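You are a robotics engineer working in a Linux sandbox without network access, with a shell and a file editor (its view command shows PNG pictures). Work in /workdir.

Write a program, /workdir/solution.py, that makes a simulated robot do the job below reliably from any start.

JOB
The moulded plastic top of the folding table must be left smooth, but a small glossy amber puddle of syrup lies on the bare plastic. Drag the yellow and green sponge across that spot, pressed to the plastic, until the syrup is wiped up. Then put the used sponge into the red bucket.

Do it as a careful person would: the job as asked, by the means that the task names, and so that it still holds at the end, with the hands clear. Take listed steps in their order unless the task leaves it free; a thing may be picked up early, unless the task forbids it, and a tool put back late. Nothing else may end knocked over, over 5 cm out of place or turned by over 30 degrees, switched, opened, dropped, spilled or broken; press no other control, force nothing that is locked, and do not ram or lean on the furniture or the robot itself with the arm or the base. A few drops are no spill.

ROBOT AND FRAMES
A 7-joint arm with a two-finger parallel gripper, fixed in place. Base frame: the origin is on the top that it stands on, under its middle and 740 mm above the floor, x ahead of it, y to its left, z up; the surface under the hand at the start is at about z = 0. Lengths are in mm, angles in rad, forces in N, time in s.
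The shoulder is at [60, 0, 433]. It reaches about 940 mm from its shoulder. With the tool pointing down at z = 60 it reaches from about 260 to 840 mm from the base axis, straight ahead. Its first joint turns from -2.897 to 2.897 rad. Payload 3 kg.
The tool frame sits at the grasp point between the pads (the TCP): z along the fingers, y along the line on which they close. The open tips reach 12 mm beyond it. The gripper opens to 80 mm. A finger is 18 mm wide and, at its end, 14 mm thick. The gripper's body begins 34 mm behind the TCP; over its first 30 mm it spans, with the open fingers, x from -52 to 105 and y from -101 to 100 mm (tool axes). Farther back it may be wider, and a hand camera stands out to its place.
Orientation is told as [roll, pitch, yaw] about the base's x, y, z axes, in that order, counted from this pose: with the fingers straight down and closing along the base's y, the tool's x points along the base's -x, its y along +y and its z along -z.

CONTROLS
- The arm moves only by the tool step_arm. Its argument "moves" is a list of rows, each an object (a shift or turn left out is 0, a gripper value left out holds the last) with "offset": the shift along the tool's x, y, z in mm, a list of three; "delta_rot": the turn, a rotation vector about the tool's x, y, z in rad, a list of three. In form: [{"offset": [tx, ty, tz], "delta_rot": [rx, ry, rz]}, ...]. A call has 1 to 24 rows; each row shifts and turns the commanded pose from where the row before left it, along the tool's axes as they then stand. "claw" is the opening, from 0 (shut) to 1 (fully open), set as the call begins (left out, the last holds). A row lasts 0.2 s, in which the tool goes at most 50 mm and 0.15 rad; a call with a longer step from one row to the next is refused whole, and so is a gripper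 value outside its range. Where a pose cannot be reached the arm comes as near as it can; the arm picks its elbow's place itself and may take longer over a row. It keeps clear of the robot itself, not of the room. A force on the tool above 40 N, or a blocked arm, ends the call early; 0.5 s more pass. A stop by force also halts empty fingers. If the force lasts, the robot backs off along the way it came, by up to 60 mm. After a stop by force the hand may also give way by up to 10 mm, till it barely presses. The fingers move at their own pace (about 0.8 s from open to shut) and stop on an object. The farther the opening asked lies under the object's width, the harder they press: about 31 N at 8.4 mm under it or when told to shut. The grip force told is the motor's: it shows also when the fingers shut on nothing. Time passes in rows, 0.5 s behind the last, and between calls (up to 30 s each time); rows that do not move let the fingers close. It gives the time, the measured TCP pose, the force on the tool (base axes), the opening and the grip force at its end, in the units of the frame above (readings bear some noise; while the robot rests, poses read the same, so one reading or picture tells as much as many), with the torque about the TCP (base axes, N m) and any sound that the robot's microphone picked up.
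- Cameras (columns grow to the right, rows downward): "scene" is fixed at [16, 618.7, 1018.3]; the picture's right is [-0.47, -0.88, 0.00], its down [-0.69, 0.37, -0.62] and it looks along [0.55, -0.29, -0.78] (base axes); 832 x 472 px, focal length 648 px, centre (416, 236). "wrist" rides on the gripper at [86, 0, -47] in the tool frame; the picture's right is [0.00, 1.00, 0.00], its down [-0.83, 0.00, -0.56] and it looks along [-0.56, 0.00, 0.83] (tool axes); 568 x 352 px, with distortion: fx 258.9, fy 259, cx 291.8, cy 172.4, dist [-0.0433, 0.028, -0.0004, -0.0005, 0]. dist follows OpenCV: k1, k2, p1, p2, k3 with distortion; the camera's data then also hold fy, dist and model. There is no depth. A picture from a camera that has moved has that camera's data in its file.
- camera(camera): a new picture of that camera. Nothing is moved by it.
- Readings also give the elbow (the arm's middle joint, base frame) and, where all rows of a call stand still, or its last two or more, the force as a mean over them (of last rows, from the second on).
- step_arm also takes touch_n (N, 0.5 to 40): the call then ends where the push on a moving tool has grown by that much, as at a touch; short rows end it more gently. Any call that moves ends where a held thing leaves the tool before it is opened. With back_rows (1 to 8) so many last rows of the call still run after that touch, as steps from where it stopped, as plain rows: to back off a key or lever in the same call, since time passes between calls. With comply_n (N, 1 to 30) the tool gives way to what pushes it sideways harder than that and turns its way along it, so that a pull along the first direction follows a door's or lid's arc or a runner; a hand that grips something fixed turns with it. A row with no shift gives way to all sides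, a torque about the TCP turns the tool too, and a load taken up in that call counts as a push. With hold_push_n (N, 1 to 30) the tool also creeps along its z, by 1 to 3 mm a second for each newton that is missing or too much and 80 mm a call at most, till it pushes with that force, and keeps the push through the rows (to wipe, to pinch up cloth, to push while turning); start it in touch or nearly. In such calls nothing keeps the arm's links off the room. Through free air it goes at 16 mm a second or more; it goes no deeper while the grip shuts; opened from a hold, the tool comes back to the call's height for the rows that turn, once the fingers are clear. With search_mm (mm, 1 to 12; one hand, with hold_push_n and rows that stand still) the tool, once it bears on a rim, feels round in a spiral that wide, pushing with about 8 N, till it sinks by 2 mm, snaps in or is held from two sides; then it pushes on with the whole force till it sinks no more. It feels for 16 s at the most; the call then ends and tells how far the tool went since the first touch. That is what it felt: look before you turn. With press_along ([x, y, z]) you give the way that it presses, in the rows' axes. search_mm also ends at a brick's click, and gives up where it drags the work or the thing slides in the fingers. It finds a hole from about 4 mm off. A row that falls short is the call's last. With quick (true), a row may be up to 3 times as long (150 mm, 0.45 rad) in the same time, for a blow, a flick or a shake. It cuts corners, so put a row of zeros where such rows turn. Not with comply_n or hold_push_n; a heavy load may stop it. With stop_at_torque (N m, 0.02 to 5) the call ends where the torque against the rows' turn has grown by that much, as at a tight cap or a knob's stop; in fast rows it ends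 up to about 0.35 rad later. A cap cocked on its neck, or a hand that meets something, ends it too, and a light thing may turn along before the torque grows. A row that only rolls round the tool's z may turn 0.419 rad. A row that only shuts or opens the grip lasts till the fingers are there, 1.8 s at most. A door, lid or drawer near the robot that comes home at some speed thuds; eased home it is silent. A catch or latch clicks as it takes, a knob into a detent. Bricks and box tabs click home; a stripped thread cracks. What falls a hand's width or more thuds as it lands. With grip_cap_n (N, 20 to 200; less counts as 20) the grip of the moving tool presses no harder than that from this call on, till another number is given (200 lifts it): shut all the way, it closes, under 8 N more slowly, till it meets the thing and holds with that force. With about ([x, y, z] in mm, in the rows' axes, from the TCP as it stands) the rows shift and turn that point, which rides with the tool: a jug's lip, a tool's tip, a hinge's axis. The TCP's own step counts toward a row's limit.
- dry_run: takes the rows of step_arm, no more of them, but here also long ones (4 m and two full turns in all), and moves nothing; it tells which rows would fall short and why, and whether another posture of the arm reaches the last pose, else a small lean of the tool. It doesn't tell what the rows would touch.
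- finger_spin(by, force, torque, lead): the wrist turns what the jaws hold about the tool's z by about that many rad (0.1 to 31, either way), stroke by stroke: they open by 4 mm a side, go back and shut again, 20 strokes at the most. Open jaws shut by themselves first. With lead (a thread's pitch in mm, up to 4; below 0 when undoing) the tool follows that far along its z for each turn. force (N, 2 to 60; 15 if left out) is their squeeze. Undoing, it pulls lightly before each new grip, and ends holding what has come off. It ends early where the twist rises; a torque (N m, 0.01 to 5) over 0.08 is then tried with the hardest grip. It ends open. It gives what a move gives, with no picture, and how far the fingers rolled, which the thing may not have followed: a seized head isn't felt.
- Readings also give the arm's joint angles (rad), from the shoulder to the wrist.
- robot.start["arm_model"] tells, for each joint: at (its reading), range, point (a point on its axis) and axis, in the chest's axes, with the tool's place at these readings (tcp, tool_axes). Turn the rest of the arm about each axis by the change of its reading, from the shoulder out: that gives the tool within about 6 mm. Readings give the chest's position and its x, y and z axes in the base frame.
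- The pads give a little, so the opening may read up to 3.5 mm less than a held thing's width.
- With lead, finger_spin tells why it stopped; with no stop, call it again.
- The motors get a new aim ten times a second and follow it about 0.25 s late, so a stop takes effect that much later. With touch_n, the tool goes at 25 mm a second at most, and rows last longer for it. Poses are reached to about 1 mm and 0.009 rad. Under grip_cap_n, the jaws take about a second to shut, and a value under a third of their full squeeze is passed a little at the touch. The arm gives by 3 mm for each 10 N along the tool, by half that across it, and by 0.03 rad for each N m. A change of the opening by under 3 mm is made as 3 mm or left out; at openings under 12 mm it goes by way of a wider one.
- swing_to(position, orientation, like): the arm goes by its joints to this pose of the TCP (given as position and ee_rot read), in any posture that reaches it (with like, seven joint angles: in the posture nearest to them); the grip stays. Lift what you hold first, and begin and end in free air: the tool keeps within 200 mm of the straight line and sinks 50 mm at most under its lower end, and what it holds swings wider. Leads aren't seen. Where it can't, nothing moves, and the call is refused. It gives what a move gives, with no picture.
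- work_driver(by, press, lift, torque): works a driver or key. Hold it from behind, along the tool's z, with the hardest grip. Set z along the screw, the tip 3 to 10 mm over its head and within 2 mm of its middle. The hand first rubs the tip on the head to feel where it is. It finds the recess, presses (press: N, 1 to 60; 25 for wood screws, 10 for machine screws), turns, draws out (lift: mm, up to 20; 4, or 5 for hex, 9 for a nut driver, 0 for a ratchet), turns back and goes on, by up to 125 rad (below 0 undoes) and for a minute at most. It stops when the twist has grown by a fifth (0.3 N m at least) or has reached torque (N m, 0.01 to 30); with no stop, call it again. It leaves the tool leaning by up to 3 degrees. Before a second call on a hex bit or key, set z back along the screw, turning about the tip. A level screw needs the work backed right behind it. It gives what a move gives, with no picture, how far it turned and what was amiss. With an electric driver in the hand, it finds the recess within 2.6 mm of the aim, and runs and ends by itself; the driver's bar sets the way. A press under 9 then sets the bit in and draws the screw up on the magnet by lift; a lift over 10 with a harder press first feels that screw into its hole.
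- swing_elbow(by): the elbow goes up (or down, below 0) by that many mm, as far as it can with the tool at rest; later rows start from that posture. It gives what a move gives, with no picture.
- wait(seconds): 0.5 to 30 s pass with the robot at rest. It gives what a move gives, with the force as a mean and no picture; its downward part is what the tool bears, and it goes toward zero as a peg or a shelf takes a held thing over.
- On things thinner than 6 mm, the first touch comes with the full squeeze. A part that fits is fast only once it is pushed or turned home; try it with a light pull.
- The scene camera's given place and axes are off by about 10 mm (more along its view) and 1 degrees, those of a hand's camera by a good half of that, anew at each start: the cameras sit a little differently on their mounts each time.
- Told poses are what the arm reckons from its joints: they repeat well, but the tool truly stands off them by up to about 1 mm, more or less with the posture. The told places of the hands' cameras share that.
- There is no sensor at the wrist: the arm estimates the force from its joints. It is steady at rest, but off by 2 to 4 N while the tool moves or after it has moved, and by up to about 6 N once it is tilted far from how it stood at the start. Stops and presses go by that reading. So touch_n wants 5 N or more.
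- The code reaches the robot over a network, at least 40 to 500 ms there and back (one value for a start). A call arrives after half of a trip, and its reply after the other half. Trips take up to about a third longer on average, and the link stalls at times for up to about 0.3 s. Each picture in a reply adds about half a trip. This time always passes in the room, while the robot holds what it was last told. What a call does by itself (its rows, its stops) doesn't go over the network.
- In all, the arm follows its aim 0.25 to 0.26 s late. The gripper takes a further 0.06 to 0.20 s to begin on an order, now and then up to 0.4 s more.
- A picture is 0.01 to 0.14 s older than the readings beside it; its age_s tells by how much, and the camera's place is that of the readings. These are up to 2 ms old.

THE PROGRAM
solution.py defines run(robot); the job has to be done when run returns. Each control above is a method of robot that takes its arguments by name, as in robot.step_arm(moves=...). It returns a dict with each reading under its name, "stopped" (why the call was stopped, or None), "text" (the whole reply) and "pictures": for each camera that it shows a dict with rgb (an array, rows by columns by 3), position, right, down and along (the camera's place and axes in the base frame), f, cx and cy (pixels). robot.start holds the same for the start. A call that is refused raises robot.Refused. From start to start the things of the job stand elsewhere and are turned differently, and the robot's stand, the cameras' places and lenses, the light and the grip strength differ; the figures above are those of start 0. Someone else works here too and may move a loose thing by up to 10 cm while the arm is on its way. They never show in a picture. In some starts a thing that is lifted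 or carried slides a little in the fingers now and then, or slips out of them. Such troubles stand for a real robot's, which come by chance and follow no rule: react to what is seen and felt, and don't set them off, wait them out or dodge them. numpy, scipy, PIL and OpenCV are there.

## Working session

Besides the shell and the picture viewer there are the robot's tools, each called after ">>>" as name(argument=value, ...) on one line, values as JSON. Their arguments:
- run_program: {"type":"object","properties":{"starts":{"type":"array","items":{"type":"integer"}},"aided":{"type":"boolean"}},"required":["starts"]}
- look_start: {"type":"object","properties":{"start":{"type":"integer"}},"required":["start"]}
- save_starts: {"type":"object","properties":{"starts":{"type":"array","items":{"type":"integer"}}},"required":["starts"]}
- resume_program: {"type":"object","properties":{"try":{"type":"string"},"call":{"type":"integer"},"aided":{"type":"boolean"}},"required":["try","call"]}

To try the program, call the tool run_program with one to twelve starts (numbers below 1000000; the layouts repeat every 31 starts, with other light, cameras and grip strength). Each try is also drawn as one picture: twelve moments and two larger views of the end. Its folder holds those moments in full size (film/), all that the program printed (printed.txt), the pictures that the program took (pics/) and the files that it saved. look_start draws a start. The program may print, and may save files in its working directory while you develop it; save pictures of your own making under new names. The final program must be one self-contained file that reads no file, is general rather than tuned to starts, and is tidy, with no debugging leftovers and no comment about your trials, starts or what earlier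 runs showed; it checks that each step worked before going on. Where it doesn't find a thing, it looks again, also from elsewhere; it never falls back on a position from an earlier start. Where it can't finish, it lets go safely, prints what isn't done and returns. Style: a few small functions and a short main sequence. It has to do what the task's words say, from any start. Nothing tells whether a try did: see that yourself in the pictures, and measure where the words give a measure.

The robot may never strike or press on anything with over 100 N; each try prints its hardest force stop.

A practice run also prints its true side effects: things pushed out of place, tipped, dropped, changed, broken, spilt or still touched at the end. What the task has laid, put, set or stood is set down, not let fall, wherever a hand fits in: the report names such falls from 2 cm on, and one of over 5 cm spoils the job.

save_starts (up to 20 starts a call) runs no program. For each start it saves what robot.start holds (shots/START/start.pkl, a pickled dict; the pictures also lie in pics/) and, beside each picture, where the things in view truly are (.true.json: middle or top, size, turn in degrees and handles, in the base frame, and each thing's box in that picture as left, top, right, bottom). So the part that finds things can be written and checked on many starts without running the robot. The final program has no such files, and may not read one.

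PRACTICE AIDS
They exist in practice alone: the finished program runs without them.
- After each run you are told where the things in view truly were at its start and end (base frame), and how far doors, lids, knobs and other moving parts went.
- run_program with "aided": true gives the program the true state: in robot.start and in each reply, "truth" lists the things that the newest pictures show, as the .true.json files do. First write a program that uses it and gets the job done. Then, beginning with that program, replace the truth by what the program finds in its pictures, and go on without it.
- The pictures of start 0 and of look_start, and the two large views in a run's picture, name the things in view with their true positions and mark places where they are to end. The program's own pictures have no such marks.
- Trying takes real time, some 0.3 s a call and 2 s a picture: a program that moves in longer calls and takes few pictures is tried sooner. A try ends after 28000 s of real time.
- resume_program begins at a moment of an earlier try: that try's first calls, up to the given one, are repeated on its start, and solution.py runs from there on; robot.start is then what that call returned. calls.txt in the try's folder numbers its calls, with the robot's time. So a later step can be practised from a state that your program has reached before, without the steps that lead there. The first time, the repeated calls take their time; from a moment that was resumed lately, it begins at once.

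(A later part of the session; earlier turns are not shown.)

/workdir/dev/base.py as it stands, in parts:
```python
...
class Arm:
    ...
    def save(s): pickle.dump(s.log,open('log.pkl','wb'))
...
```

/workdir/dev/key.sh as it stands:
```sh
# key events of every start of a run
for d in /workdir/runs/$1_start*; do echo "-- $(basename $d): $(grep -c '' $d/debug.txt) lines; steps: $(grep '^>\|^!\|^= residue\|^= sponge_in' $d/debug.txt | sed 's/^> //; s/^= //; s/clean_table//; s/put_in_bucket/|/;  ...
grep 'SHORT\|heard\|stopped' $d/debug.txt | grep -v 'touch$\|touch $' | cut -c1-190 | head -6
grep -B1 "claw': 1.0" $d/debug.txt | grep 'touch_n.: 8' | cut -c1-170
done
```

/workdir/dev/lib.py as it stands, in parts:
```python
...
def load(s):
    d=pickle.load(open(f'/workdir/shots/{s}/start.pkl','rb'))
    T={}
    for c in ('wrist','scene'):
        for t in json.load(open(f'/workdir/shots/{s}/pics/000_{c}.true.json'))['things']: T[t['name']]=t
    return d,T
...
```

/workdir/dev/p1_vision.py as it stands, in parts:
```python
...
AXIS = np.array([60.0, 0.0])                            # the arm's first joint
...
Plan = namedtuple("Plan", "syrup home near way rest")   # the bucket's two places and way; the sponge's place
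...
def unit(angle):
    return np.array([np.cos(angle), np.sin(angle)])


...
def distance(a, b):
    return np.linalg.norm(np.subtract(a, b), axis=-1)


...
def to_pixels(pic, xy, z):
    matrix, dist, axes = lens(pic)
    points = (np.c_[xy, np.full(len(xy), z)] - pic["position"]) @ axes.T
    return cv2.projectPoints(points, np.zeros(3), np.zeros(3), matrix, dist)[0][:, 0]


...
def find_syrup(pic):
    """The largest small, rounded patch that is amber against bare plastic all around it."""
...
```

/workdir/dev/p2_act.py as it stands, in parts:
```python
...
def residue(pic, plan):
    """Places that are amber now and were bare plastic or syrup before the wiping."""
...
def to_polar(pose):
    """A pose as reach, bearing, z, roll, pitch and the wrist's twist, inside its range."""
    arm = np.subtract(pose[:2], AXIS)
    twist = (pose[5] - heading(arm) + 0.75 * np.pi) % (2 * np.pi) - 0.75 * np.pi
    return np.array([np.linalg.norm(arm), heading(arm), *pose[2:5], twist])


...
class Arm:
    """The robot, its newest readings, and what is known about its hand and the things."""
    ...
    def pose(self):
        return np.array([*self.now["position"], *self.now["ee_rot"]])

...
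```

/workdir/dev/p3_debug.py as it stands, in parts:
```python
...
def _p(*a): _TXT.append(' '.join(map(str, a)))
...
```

```bash
cd /workdir && sh dev/key.sh 019 | grep -v "touch_n\|left the tool"; for r in runs/019_*; do echo "== $r"; grep -v '^  File' $r/debug.txt | sed 's/ buc \[.*//' | awk '/^> pull_clear/{print prev; n=0; on=1} /^= find_sponge \(/{prev=$0; if(on){print; on=0}} on&&/touch_n/{print; getline; print} ' | cut -c1-130; done; python3 dev/chk.py 019 >/dev/null
```

```text
-- 019_start101: 153 lines; steps:  take pull_clear wipe lay residue 0 | slide take lower_into sponge_in True | slide 
-- 019_start106: 155 lines; steps:  take pull_clear wipe lay residue 0 | slide take lower_into sponge_in True | slide 
-- 019_start127: 170 lines; steps:  take pull_clear pull_clear wipe lay residue 0 | slide take lower_into sponge_in True | slide 
-- 019_start137: 148 lines; steps:  take pull_clear wipe lay residue 0 | slide take lower_into sponge_in True | slide 
-- 019_start34: 185 lines; steps:  take pull_clear pull_clear wipe lay residue 0 | slide take lower_into sponge_in True | slide 
-- 019_start39: 155 lines; steps:  take pull_clear wipe lay residue 0 | slide take lower_into sponge_in True | slide 
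-- 019_start65: 182 lines; steps:  take pull_clear pull_clear wipe lay residue 0 | slide take lower_into sponge_in True | slide 
-- 019_start70: 160 lines; steps:  take pull_clear wipe lay residue 0 | slide take lower_into sponge_in True | slide 
-- 019_start75: 151 lines; steps:  take pull_clear wipe lay residue 0 | slide take lower_into sponge_in True | slide 
-- 019_start96: 185 lines; steps:  take pull_clear pull_clear wipe lay residue 0 | slide take lower_into sponge_in True | slide 
== runs/019_start101
= find_sponge (array([ 179.5, -191.3]), 3.12, 32, True)
  #25 t39 7r {'touch_n': 10} [ 192 -175   41] [-0.15, 0.2, -1.59] F [-3  2  6] g0/24 q [-0.1  2.9 -0.5  1. ] e649  
  #26 t42 13r  [ 190 -264   41] [-0.12, 0.22, -1.59] F [-1  3  4] g0/24 q [ 0.   2.7 -0.6  0.9] e653  
= find_sponge (array([ 178.8, -278.2]), 3.12, 32, True)
== runs/019_start106
= find_sponge (array([214.9, 176.9]), 2.82, 32, True)
  #26 t47 7r {'touch_n': 10} [212 165  41] [0.19, -0.16, 3.1] F [-2 -4  4] g0/26 q [ 0.   2.9  0.  -2.3] e653  
  #27 t50 13r  [295 137  41] [0.13, -0.22, 3.1] F [-3  0  5] g0/26 q [ 0.   2.8 -0.1 -2.5] e655  
= find_sponge (array([297.3, 150.1]), 2.86, 32, True)
== runs/019_start127
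= find_sponge (array([173.8, 259.3]), 2.26, 32, True)
  #26 t39 7r {'touch_n': 10} [183 268  41] [0.11, -0.22, -2.48] F [1 0 5] g0/20 q [-0.1  2.7  0.6 -3.1] e652  
  #27 t42 13r  [240 197  41] [0.04, -0.24, -2.49] F [-1  1  4] g0/20 q [ 0.   2.8  0.5 -3.3] e654  
= find_sponge (array([228.2, 191.2]), 2.26, 32, True)
= find_sponge (array([228.2, 191.2]), 2.26, 32, True)
  #37 t65 7r {'touch_n': 10} [223 172  40] [0.18, -0.16, 3.1] F [-1 -1  5] g0/21 q [ 0.   2.9  0.2 -2.5] e653  
  #38 t68 13r  [292 228  40] [0.19, -0.17, 3.1] F [-1 -1  4] g0/22 q [-0.1  2.6  0.2 -2.5] e651  
= find_sponge (array([295.4, 247. ]), 2.29, 32, True)
== runs/019_start137
= find_sponge (array([215.2, 175.8]), 2.81, 32, True)
  #23 t36 7r {'touch_n': 10} [220 188  41] [0.2, -0.15, 3.1] F [-2  0  5] g0/15 q [ 0.1  2.8  0.4 -2.5] e654  
  #24 t40 13r  [304 158  41] [0.14, -0.2, 3.1] F [-2  1  5] g0/15 q [-0.   2.7  0.3 -2.8] e654  
= find_sponge (array([297.8, 146.8]), 2.86, 32, True)
== runs/019_start34
= find_sponge (array([175.1, 258.3]), 2.27, 32, True)
  #27 t40 7r {'touch_n': 10} [185 266  41] [0.11, -0.22, -2.49] F [-1 -2  3] g0/24 q [-0.   2.7  0.4 -3. ] e653  
  #28 t43 13r  [241 197  41] [0.05, -0.25, -2.48] F [0 2 4] g0/25 q [ 0.   2.8  0.3 -3.2] e656  
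= find_sponge (array([229.1, 190.2]), 2.25, 32, True)
= find_sponge (array([229.1, 190.2]), 2.25, 32, True)
  #38 t66 7r {'touch_n': 10} [224 171  41] [0.18, -0.16, 3.1] F [-1 -2  2] g0/23 q [ 0.   2.9  0.2 -2.4] e654  
  #39 t70 13r  [293 227  41] [0.18, -0.17, 3.1] F [-2 -2  4] g0/23 q [-0.   2.6  0.2 -2.5] e651  
= find_sponge (array([295.4, 244.7]), 2.28, 32, True)
== runs/019_start39
= find_sponge (array([ 180.1, -192.3]), 3.12, 32, True)
  #28 t37 7r {'touch_n': 10} [ 193 -176   41] [-0.15, 0.2, -1.58] F [ 0 -1  6] g0/20 q [0.1 2.9 0.3 0.4] e650  
  #29 t40 13r  [ 191 -264   40] [-0.12, 0.23, -1.58] F [1 2 5] g0/20 q [-0.   2.7  0.1  0.4] e655  
= find_sponge (array([ 178.1, -278.2]), 3.12, 32, True)
== runs/019_start65
= find_sponge (array([175.9, 259.5]), 2.26, 32, True)
  #25 t47 7r {'touch_n': 10} [185 267  41] [0.12, -0.22, -2.49] F [ 0 -1  5] g0/31 q [-0.   2.7  0.3 -2.9] e655  
  #26 t51 13r  [242 198  41] [0.04, -0.25, -2.48] F [-3  0  5] g0/31 q [ 0.   2.8  0.2 -3.2] e656  
= find_sponge (array([230.6, 191.2]), 2.28, 32, True)
= find_sponge (array([230.6, 191.2]), 2.28, 32, True)
  #38 t80 7r {'touch_n': 10} [225 171  41] [0.19, -0.16, 3.1] F [ 0 -1  4] g0/30 q [-0.   2.9 -0.  -2.3] e653  
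  #39 t83 13r  [293 229  41] [0.18, -0.17, 3.1] F [-2 -3  5] g0/31 q [-0.   2.6 -0.  -2.3] e652  
= find_sponge (array([297.6, 247.6]), 2.31, 32, True)
== runs/019_start70
= find_sponge (array([ 180.3, -191.7]), 3.12, 32, True)
  #29 t39 7r {'touch_n': 10} [ 193 -175   41] [-0.15, 0.2, -1.58] F [0 1 2] g0/32 q [0.1 2.9 0.4 0.4] e651  
  #30 t42 13r  [ 190 -264   41] [-0.12, 0.22, -1.58] F [0 2 4] g0/32 q [-0.   2.7  0.3  0.3] e655  
= find_sponge (array([ 178.9, -278.5]), 3.13, 32, True)
== runs/019_start75
= find_sponge (array([215.5, 175.2]), 2.81, 32, True)
  #23 t38 7r {'touch_n': 10} [211 164  41] [0.19, -0.16, 3.1] F [ 0 -2  4] g0/16 q [ 0.1  2.9  0.3 -2.5] e652  
  #24 t41 13r  [296 135  41] [0.14, -0.21, 3.11] F [-4  1  4] g0/16 q [-0.   2.8  0.1 -2.7] e656  
= find_sponge (array([297.6, 147.4]), 2.87, 32, True)
== runs/019_start96
= find_sponge (array([175.8, 259.4]), 2.27, 32, True)
  #26 t39 7r {'touch_n': 10} [186 268  41] [0.12, -0.22, -2.49] F [1 0 4] g0/31 q [-0.1  2.7  0.5 -3.1] e652  
  #27 t43 13r  [243 199  41] [0.04, -0.25, -2.48] F [0 2 4] g0/31 q [ 0.   2.8  0.5 -3.3] e655  
= find_sponge (array([229.9, 192.9]), 2.25, 32, True)
= find_sponge (array([229.9, 192.9]), 2.25, 32, True)
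  #37 t66 7r {'touch_n': 10} [224 173  41] [0.19, -0.16, 3.1] F [ 2 -1  5] g0/30 q [ 0.   2.9  0.2 -2.5] e654  
  #38 t69 13r  [294 229  41] [0.18, -0.17, 3.1] F [-1 -1  5] g0/30 q [-0.1  2.6  0.2 -2.5] e652  
= find_sponge (array([298.4, 248.1]), 2.26, 32, True)
```

View /workdir/pics/chk.png

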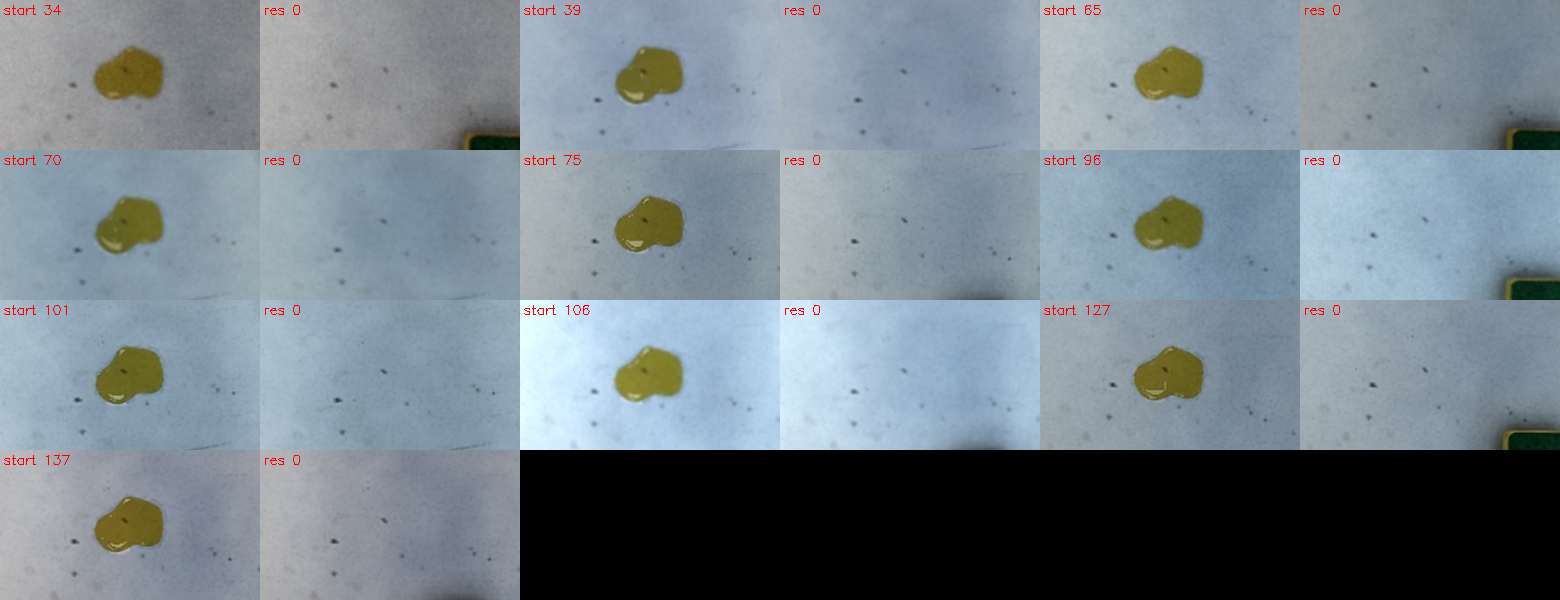

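```bash
cd /workdir && ls -d runs/00[4-8]*; cat > dev/t_res.py <<'EOF'
import sys,pickle,glob,numpy as np,cv2
from PIL import Image
exec(open('dev/p1_vision.py').read()); exec(open('dev/p2_act.py').read())
tiles=[]
for run_ in sorted(glob.glob('runs/007*/log.pkl')):
    L=[l for l in pickle.load(open(run_,'rb')) if isinstance(l[1],dict) and 'dist' in l[1]]
    first=None
    for k,l in enumerate(L):
        s=find_syrup(l[1])
        if s and (first is None): first=s
        if first is None: continue
        if distance(l[1]['position'][:2],first.pic['position'][:2])>60: continue
        m=residue(l[1],Plan(first,None,None,0,np.array([0,0.])))
        print(run_,k,len(m))
        g=first.xy+np.dstack(np.mgrid[-115:116,-115:116])
        im=cv2.remap(l[1]['rgb'],to_pixels(l[1],g.reshape(-1,2),0).astype(np.float32).reshape(g.shape),None,cv2.INTER_CUBIC)
        im2=im.copy()
        for p in (m-first.xy+115).round().astype(int): im2[p[0],p[1]]=(255,0,0)
        tiles.append(np.vstack([im,im2]))
Image.fromarray(np.hstack(tiles[:7])).save('pics/res.png')
EOF
python3 dev/t_res.py
```

```text
runs/004_start0
runs/005_start0
runs/006_start0
runs/007_start0
runs/008_start0
runs/007_start0/log.pkl 0 3014
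runs/007_start0/log.pkl 1 3025
runs/007_start0/log.pkl 2 3031
runs/007_start0/log.pkl 3 3062
runs/007_start0/log.pkl 4 3047
runs/007_start0/log.pkl 5 3011
runs/007_start0/log.pkl 10 1071
runs/007_start0/log.pkl 12 3
runs/007_start0/log.pkl 15 1038
runs/007_start0/log.pkl 17 5823
```

>>> run_program(starts=[200,201,202,203,204,205,206,207,208,209,210,211])

```text
start 200: the program ran to its end; ended at 187 s after 106 calls; force stops 0; side effects: none; picture: runs/020_start200/film.png
truly, at the start (base frame, mm): sponge middle [344.0, 41.0, 16.0]; bucket middle [973.0, 85.0, 133.0], turned 173.0 degrees
truly, at the end (base frame, mm): sponge middle [954.0, 81.0, 20.0]; bucket middle [969.0, 83.0, 133.0], turned 176.0 degrees; bucket handle middle [978.0, 215.0, 238.0], turned to 93.0 degrees (shut 93.0, open -93.0)
truly, parts that move: bucket handle turns from 93 (shut) to -93 (open) degrees: 93 at the start, 93 to 93 on the way, 93 at the end

start 201: the program ran to its end; ended at 194 s after 104 calls; force stops 0; side effects: none; picture: runs/020_start201/film.png
truly, at the start (base frame, mm): sponge middle [317.0, 219.0, 16.0]; bucket middle [697.0, 647.0, 133.0], turned 135.0 degrees; detergent bottle cap middle [523.0, -42.0, 174.0], turned -135.0 degrees; softener bottle cap middle [594.0, -113.0, 174.0], turned -135.0 degrees
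truly, at the end (base frame, mm): sponge middle [684.0, 633.0, 20.0]; bucket middle [696.0, 645.0, 133.0], turned 138.0 degrees; bucket handle middle [785.0, 744.0, 238.0], turned to 93.0 degrees (shut 93.0, open -93.0)
truly, parts that move: bucket handle turns from 93 (shut) to -93 (open) degrees: 93 at the start, 93 to 93 on the way, 93 at the end

start 202: the program ran to its end; ended at 195 s after 112 calls; force stops 0; side effects: none; picture: runs/020_start202/film.png
truly, at the start (base frame, mm): sponge middle [269.0, 396.0, 16.0]; bucket middle [610.0, 682.0, 133.0], turned -131.0 degrees
truly, at the end (base frame, mm): sponge middle [595.0, 665.0, 20.0]; bucket middle [605.0, 677.0, 133.0], turned -135.0 degrees; bucket handle middle [512.0, 772.0, 238.0], turned to 93.0 degrees (shut 93.0, open -93.0)
truly, parts that move: bucket handle turns from 93 (shut) to -93 (open) degrees: 93 at the start, 93 to 93 on the way, 93 at the end

start 203: the program ran to its end; ended at 190 s after 104 calls; force stops 0; side effects: none; picture: runs/020_start203/film.png
truly, at the start (base frame, mm): sponge middle [491.0, -10.0, 16.0]; bucket middle [969.0, 77.0, 133.0], turned 89.0 degrees
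truly, at the end (base frame, mm): sponge middle [952.0, 71.0, 20.0]; bucket middle [967.0, 79.0, 133.0], turned 95.0 degrees; bucket handle middle [1099.0, 91.0, 238.0], turned to 93.0 degrees (shut 93.0, open -93.0)
truly, parts that move: bucket handle turns from 93 (shut) to -93 (open) degrees: 93 at the start, 93 to 93 on the way, 93 at the end

start 204: the program ran to its end; ended at 228 s after 109 calls; force stops 0; side effects: none; picture: runs/020_start204/film.png
truly, at the start (base frame, mm): sponge middle [310.0, 424.0, 16.0]; bucket middle [626.0, 718.0, 133.0], turned 135.0 degrees
truly, at the end (base frame, mm): sponge middle [610.0, 697.0, 20.0]; bucket middle [620.0, 713.0, 133.0], turned 138.0 degrees; bucket handle middle [709.0, 812.0, 238.0], turned to 93.0 degrees (shut 93.0, open -93.0)
truly, parts that move: bucket handle turns from 93 (shut) to -93 (open) degrees: 93 at the start, 93 to 93 on the way, 93 at the end

start 205: the program ran to its end; ended at 179 s after 104 calls; force stops 0; side effects: none; picture: runs/020_start205/film.png
truly, at the start (base frame, mm): sponge middle [393.0, 15.0, 16.0]; bucket middle [979.0, -14.0, 133.0], turned -4.0 degrees; detergent bottle cap middle [340.0, -400.0, 174.0], turned -180.0 degrees; softener bottle cap middle [340.0, -500.0, 174.0], turned -180.0 degrees
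truly, at the end (base frame, mm): sponge middle [947.0, -18.0, 20.0]; bucket middle [966.0, -12.0, 133.0], turned 0.0 degrees; bucket handle middle [966.0, -145.0, 238.0], turned to 93.0 degrees (shut 93.0, open -93.0)
truly, parts that move: bucket handle turns from 93 (shut) to -93 (open) degrees: 93 at the start, 93 to 93 on the way, 93 at the end

start 206: the program ran to its end; ended at 201 s after 107 calls; force stops 0; side effects: none; picture: runs/020_start206/film.png
truly, at the start (base frame, mm): sponge middle [248.0, 353.0, 16.0]; bucket middle [674.0, 668.0, 133.0], turned -134.0 degrees
truly, at the end (base frame, mm): sponge middle [661.0, 659.0, 20.0]; bucket middle [671.0, 668.0, 133.0], turned -137.0 degrees; bucket handle middle [580.0, 765.0, 238.0], turned to 93.0 degrees (shut 93.0, open -93.0)
truly, parts that move: bucket handle turns from 93 (shut) to -93 (open) degrees: 93 at the start, 93 to 93 on the way, 93 at the end

start 207: the program ran to its end; ended at 190 s after 102 calls; force stops 0; side effects: none; picture: runs/020_start207/film.png
truly, at the start (base frame, mm): sponge middle [420.0, -52.0, 16.0]; bucket middle [934.0, 41.0, 133.0], turned -81.0 degrees; detergent bottle cap middle [290.0, -350.0, 174.0], turned 180.0 degrees; softener bottle cap middle [290.0, -450.0, 174.0], turned -180.0 degrees
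truly, at the end (base frame, mm): sponge middle [909.0, 39.0, 20.0]; bucket middle [925.0, 39.0, 133.0], turned -83.0 degrees; bucket handle middle [793.0, 23.0, 238.0], turned to 93.0 degrees (shut 93.0, open -93.0)
truly, parts that move: bucket handle turns from 93 (shut) to -93 (open) degrees: 93 at the start, 93 to 93 on the way, 93 at the end

start 208: the program ran to its end; ended at 200 s after 105 calls; force stops 0; side effects: none; picture: runs/020_start208/film.png
truly, at the start (base frame, mm): sponge middle [279.0, 0.0, 16.0]; bucket middle [971.0, 1.0, 133.0], turned -177.0 degrees
truly, at the end (base frame, mm): sponge middle [949.0, -7.0, 20.0]; bucket middle [967.0, -9.0, 133.0], turned 175.0 degrees; bucket handle middle [978.0, 123.0, 238.0], turned to 93.0 degrees (shut 93.0, open -93.0)
truly, parts that move: bucket handle turns from 93 (shut) to -93 (open) degrees: 93 at the start, 93 to 93 on the way, 93 at the end

start 209: the program ran to its end; ended at 220 s after 110 calls; force stops 0; side effects: none; picture: runs/020_start209/film.png
truly, at the start (base frame, mm): sponge middle [246.0, 344.0, 16.0]; bucket middle [653.0, 682.0, 133.0], turned -45.0 degrees
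truly, at the end (base frame, mm): sponge middle [638.0, 662.0, 20.0]; bucket middle [646.0, 676.0, 133.0], turned -41.0 degrees; bucket handle middle [558.0, 577.0, 238.0], turned to 93.0 degrees (shut 93.0, open -93.0)
truly, parts that move: bucket handle turns from 93 (shut) to -93 (open) degrees: 93 at the start, 93 to 93 on the way, 93 at the end

start 210: the program ran to its end; ended at 184 s after 105 calls; force stops 0; side effects: none; picture: runs/020_start210/film.png
truly, at the start (base frame, mm): sponge middle [284.0, 322.0, 16.0]; bucket middle [697.0, 647.0, 133.0], turned 135.0 degrees
truly, at the end (base frame, mm): sponge middle [684.0, 632.0, 20.0]; bucket middle [694.0, 646.0, 133.0], turned 138.0 degrees; bucket handle middle [783.0, 744.0, 238.0], turned to 93.0 degrees (shut 93.0, open -93.0)
truly, parts that move: bucket handle turns from 93 (shut) to -93 (open) degrees: 93 at the start, 93 to 93 on the way, 93 at the end

start 211: the program ran to its end; ended at 190 s after 106 calls; force stops 0; side effects: none; picture: runs/020_start211/film.png
truly, at the start (base frame, mm): sponge middle [380.0, -157.0, 16.0]; bucket middle [718.0, -626.0, 133.0], turned 45.0 degrees; detergent bottle cap middle [28.0, -453.0, 174.0], turned 135.0 degrees; softener bottle cap middle [-42.0, -523.0, 174.0], turned 135.0 degrees
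truly, at the end (base frame, mm): sponge middle [703.0, -614.0, 20.0]; bucket middle [716.0, -625.0, 133.0], turned 48.0 degrees; bucket handle middle [815.0, -714.0, 238.0], turned to 93.0 degrees (shut 93.0, open -93.0)
truly, parts that move: bucket handle turns from 93 (shut) to -93 (open) degrees: 93 at the start, 93 to 93 on the way, 93 at the end
```

```bash
cd /workdir; sh dev/key.sh 020 | grep -v "touch_n\|left the tool"; python3 dev/chk.py 020 >/dev/null; cat runs/020_*/printed.txt | head
```

```text
-- 020_start200: 141 lines; steps:  take wipe lay residue 0 | slide take lower_into sponge_in True | slide 
-- 020_start201: 138 lines; steps:  take wipe lay residue 0 | slide take lower_into sponge_in True | slide 
-- 020_start202: 148 lines; steps:  take wipe lay residue 0 | slide take lower_into sponge_in True | slide 
-- 020_start203: 138 lines; steps:  take wipe lay residue 0 | slide take lower_into sponge_in True | slide 
-- 020_start204: 143 lines; steps:  take wipe lay residue 0 | slide take lower_into sponge_in True | slide 
-- 020_start205: 138 lines; steps:  take wipe lay residue 0 | slide take lower_into sponge_in True | slide 
-- 020_start206: 141 lines; steps:  take wipe lay residue 0 | slide take lower_into sponge_in True | slide 
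-- 020_start207: 136 lines; steps:  take wipe lay residue 0 | slide take lower_into sponge_in True | slide 
-- 020_start208: 139 lines; steps:  take wipe lay residue 0 | slide take lower_into sponge_in True | slide 
-- 020_start209: 144 lines; steps:  take wipe lay residue 0 | slide take lower_into sponge_in True | slide 
-- 020_start210: 139 lines; steps:  take wipe lay residue 0 | slide take lower_into sponge_in True | slide 
-- 020_start211: 141 lines; steps:  take wipe lay residue 0 | slide take lower_into sponge_in True | slide 
```

View /workdir/pics/res.png

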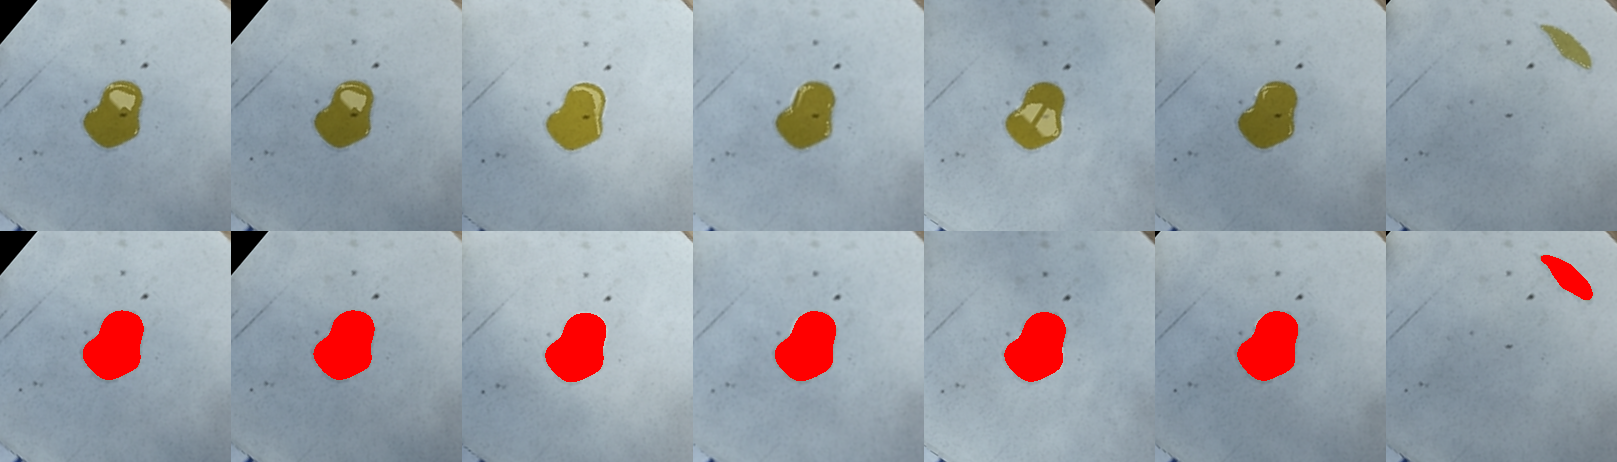

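View /workdir/pics/chk.png

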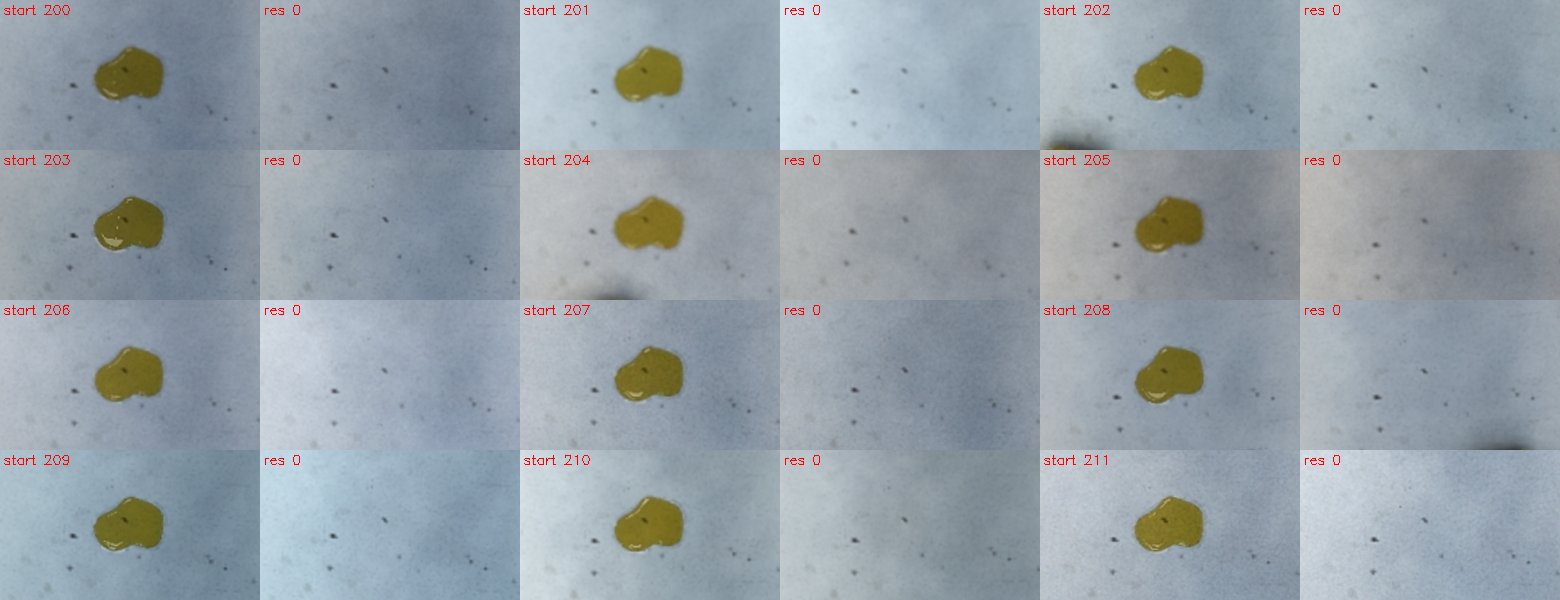

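```bash
cd /workdir && cat > dev/p4_droptest.py <<'EOF'


# ======== recovery test (development only): let go of the sponge once, part of the way along a carry
_move = Arm.move
_S = {'done': False}
def _drop_move(self, pose, step=45, **o):
    mode = int(abs(self.robot.start['position'][0] * 10 + self.robot.start['position'][1] * 10)) % 4
    far = distance(self.pose[:2], pose[:2])
    if self.sponge and not _S['done'] and not o and far > 40 and ((mode == 0) == (self.pose[2] < 100)) and (mode == 0 or self.pose[2] > 300):
        _S['done'] = True
        part = (0.6, 0.05, 0.3, 0.5)[mode]
        a, b = to_polar(self.pose), to_polar(pose); m = a + part * (b - a)
        mid = [*(AXIS + m[0] * unit(m[1])), m[2], m[3], m[4], m[1] + m[5]]
        _move(self, mid)
        _p('> TEST let go', mode, np.array(mid))
        self.robot.step_arm(moves=[{}] * 3, claw=1.0)
        self.now = self.robot.step_arm(moves=[{}] * 3, claw=0.45)
    return _move(self, pose, step, **o)
Arm.move = _drop_move
EOF
cat dev/p1_vision.py dev/p2_act.py dev/p3_debug.py dev/p4_droptest.py > solution.py
python3 - <<'EOF'
import pickle
for s in range(0,31):
    p=pickle.load(open(f'/workdir/shots/{s}/start.pkl','rb'))['position']; print(s,int(abs(p[0]*10+p[1]*10))%4,end=' | ')
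EOF
```

```text
0 2 | 1 0 | 2 3 | 3 3 | 4 2 | 5 0 | 6 2 | 7 3 | 8 1 | 9 2 | 10 3 | 11 1 | 12 2 | 13 0 | 14 3 | 15 0 | 16 0 | 17 0 | 18 3 | 19 2 | 20 3 | 21 1 | 22 0 | 23 3 | 24 1 | 25 0 | 26 0 | 27 3 | 28 2 | 29 1 | 30 0 | 
```

>>> run_program(starts=[0,1,2,4,5,6,7,9,11,12,22,25], aided=true)

```text
start 0: the program ran to its end; ended at 220 s after 135 calls; force stops 0; side effects: none; picture: runs/021_start0/film.png
truly, at the start (base frame, mm): sponge middle [343.0, 241.0, 16.0]; bucket middle [627.0, 666.0, 133.0], turned -131.0 degrees; detergent bottle cap middle [453.0, -42.0, 174.0], turned -135.0 degrees; softener bottle cap middle [523.0, -113.0, 174.0], turned -135.0 degrees; detergent bottle middle [453.0, -42.0, 89.0], turned -135.0 degrees
truly, at the end (base frame, mm): sponge middle [621.0, 646.0, 20.0]; bucket middle [632.0, 660.0, 133.0], turned -136.0 degrees; bucket handle middle [540.0, 756.0, 238.0], turned to 93.0 degrees (shut 93.0, open -93.0)
truly, parts that move: bucket handle turns from 93 (shut) to -93 (open) degrees: 93 at the start, 93 to 93 on the way, 93 at the end

start 1: the program ran to its end; ended at 211 s after 123 calls; force stops 0; side effects: none; picture: runs/021_start1/film.png
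truly, at the start (base frame, mm): sponge middle [98.0, -254.0, 16.0]; bucket middle [40.0, -892.0, 133.0], turned -172.0 degrees
truly, at the end (base frame, mm): sponge middle [42.0, -868.0, 20.0]; bucket middle [41.0, -884.0, 133.0], turned -174.0 degrees; bucket handle middle [27.0, -752.0, 238.0], turned to 93.0 degrees (shut 93.0, open -93.0)
truly, parts that move: bucket handle turns from 93 (shut) to -93 (open) degrees: 93 at the start, 93 to 93 on the way, 93 at the end

start 2: the program ran to its end; ended at 166 s after 109 calls; force stops 0; side effects: none; picture: runs/021_start2/film.png
truly, at the start (base frame, mm): sponge middle [354.0, 255.0, 16.0]; bucket middle [626.0, 647.0, 133.0], turned 135.0 degrees
truly, at the end (base frame, mm): sponge middle [464.0, 335.0, 16.0]; bucket middle [624.0, 647.0, 133.0], turned 138.0 degrees; bucket handle middle [712.0, 745.0, 238.0], turned to 93.0 degrees (shut 93.0, open -93.0)
truly, parts that move: bucket handle turns from 93 (shut) to -93 (open) degrees: 93 at the start, 93 to 93 on the way, 93 at the end
Not done: putting the sponge into the bucket (the hand does not fit in beside the sponge).

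start 4: the program ran to its end; ended at 211 s after 127 calls; force stops 0; side effects: none; picture: runs/021_start4/film.png
truly, at the start (base frame, mm): sponge middle [380.0, 164.0, 16.0]; bucket middle [890.0, 82.0, 133.0], turned -98.0 degrees
truly, at the end (base frame, mm): sponge middle [867.0, 77.0, 20.0]; bucket middle [884.0, 79.0, 133.0], turned -103.0 degrees; bucket handle middle [755.0, 108.0, 238.0], turned to 93.0 degrees (shut 93.0, open -93.0)
truly, parts that move: bucket handle turns from 93 (shut) to -93 (open) degrees: 93 at the start, 93 to 93 on the way, 93 at the end

start 5: the program ran to its end; ended at 239 s after 130 calls; force stops 0; side effects: none; picture: runs/021_start5/film.png
truly, at the start (base frame, mm): sponge middle [316.0, 231.0, 16.0]; bucket middle [697.0, 647.0, 133.0], turned 135.0 degrees; detergent bottle cap middle [523.0, -42.0, 174.0], turned -135.0 degrees; softener bottle cap middle [594.0, -113.0, 174.0], turned -135.0 degrees
truly, at the end (base frame, mm): sponge middle [687.0, 633.0, 20.0]; bucket middle [699.0, 647.0, 133.0], turned 138.0 degrees; bucket handle middle [787.0, 746.0, 238.0], turned to 93.0 degrees (shut 93.0, open -93.0)
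truly, parts that move: bucket handle turns from 93 (shut) to -93 (open) degrees: 93 at the start, 93 to 93 on the way, 93 at the end

start 6: the program ran to its end; ended at 231 s after 130 calls; force stops 0; side effects: none; picture: runs/021_start6/film.png
truly, at the start (base frame, mm): sponge middle [284.0, 112.0, 16.0]; bucket middle [622.0, 609.0, 133.0], turned 54.0 degrees
truly, at the end (base frame, mm): sponge middle [600.0, 598.0, 20.0]; bucket middle [609.0, 611.0, 133.0], turned 62.0 degrees; bucket handle middle [726.0, 549.0, 238.0], turned to 93.0 degrees (shut 93.0, open -93.0)
truly, parts that move: bucket handle turns from 93 (shut) to -93 (open) degrees: 93 at the start, 93 to 93 on the way, 93 at the end

start 7: the program ran to its end; ended at 335 s after 197 calls; force stops 0; side effects: none; picture: runs/021_start7/film.png
truly, at the start (base frame, mm): sponge middle [379.0, 84.0, 16.0]; bucket middle [936.0, 40.0, 133.0], turned 179.0 degrees
truly, at the end (base frame, mm): sponge middle [493.0, -2.0, 16.0]; bucket middle [930.0, 42.0, 133.0], turned 177.0 degrees; bucket handle middle [937.0, 175.0, 238.0], turned to 93.0 degrees (shut 93.0, open -93.0)
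truly, parts that move: bucket handle turns from 93 (shut) to -93 (open) degrees: 93 at the start, 93 to 93 on the way, 93 at the end
Not done: putting the sponge into the bucket (the sponge could not be gripped).

start 9: the program ran to its end; ended at 258 s after 138 calls; force stops 0; side effects: none; picture: runs/021_start9/film.png
truly, at the start (base frame, mm): sponge middle [217.0, 401.0, 16.0]; bucket middle [626.0, 718.0, 133.0], turned 135.0 degrees
truly, at the end (base frame, mm): sponge middle [618.0, 699.0, 20.0]; bucket middle [628.0, 715.0, 133.0], turned 138.0 degrees; bucket handle middle [717.0, 813.0, 238.0], turned to 93.0 degrees (shut 93.0, open -93.0)
truly, parts that move: bucket handle turns from 93 (shut) to -93 (open) degrees: 93 at the start, 93 to 93 on the way, 93 at the end

start 11: the program ran to its end; ended at 208 s after 128 calls; force stops 0; side effects: none; picture: runs/021_start11/film.png
truly, at the start (base frame, mm): sponge middle [360.0, 82.0, 16.0]; bucket middle [844.0, 31.0, 133.0], turned 86.0 degrees
truly, at the end (base frame, mm): sponge middle [826.0, 41.0, 20.0]; bucket middle [842.0, 46.0, 133.0], turned 95.0 degrees; bucket handle middle [974.0, 57.0, 238.0], turned to 93.0 degrees (shut 93.0, open -93.0)
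truly, parts that move: bucket handle turns from 93 (shut) to -93 (open) degrees: 93 at the start, 93 to 93 on the way, 93 at the end

start 12: the program ran to its end; ended at 235 s after 126 calls; force stops 0; side effects: none; picture: runs/021_start12/film.png
truly, at the start (base frame, mm): sponge middle [484.0, 92.0, 16.0]; bucket middle [941.0, 17.0, 133.0], turned 179.0 degrees
truly, at the end (base frame, mm): sponge middle [921.0, 19.0, 20.0]; bucket middle [937.0, 19.0, 133.0], turned 175.0 degrees; bucket handle middle [949.0, 151.0, 238.0], turned to 93.0 degrees (shut 93.0, open -93.0)
truly, parts that move: bucket handle turns from 93 (shut) to -93 (open) degrees: 93 at the start, 93 to 93 on the way, 93 at the end

start 22: the program ran to its end; ended at 238 s after 132 calls; force stops 0; side effects: none; picture: runs/021_start22/film.png
truly, at the start (base frame, mm): sponge middle [279.0, 0.0, 16.0]; bucket middle [971.0, 1.0, 133.0], turned -177.0 degrees
truly, at the end (base frame, mm): sponge middle [951.0, 5.0, 20.0]; bucket middle [965.0, 5.0, 133.0], turned 176.0 degrees; bucket handle middle [974.0, 138.0, 238.0], turned to 93.0 degrees (shut 93.0, open -93.0)
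truly, parts that move: bucket handle turns from 93 (shut) to -93 (open) degrees: 93 at the start, 93 to 93 on the way, 93 at the end

start 25: the program ran to its end; ended at 209 s after 125 calls; force stops 0; side effects: none; picture: runs/021_start25/film.png
truly, at the start (base frame, mm): sponge middle [380.0, -157.0, 16.0]; bucket middle [718.0, -626.0, 133.0], turned 45.0 degrees; detergent bottle cap middle [28.0, -453.0, 174.0], turned 135.0 degrees
truly, at the end (base frame, mm): sponge middle [703.0, -615.0, 20.0]; bucket middle [716.0, -626.0, 133.0], turned 48.0 degrees; bucket handle middle [815.0, -714.0, 238.0], turned to 93.0 degrees (shut 93.0, open -93.0)
truly, parts that move: bucket handle turns from 93 (shut) to -93 (open) degrees: 93 at the start, 93 to 93 on the way, 93 at the end
```

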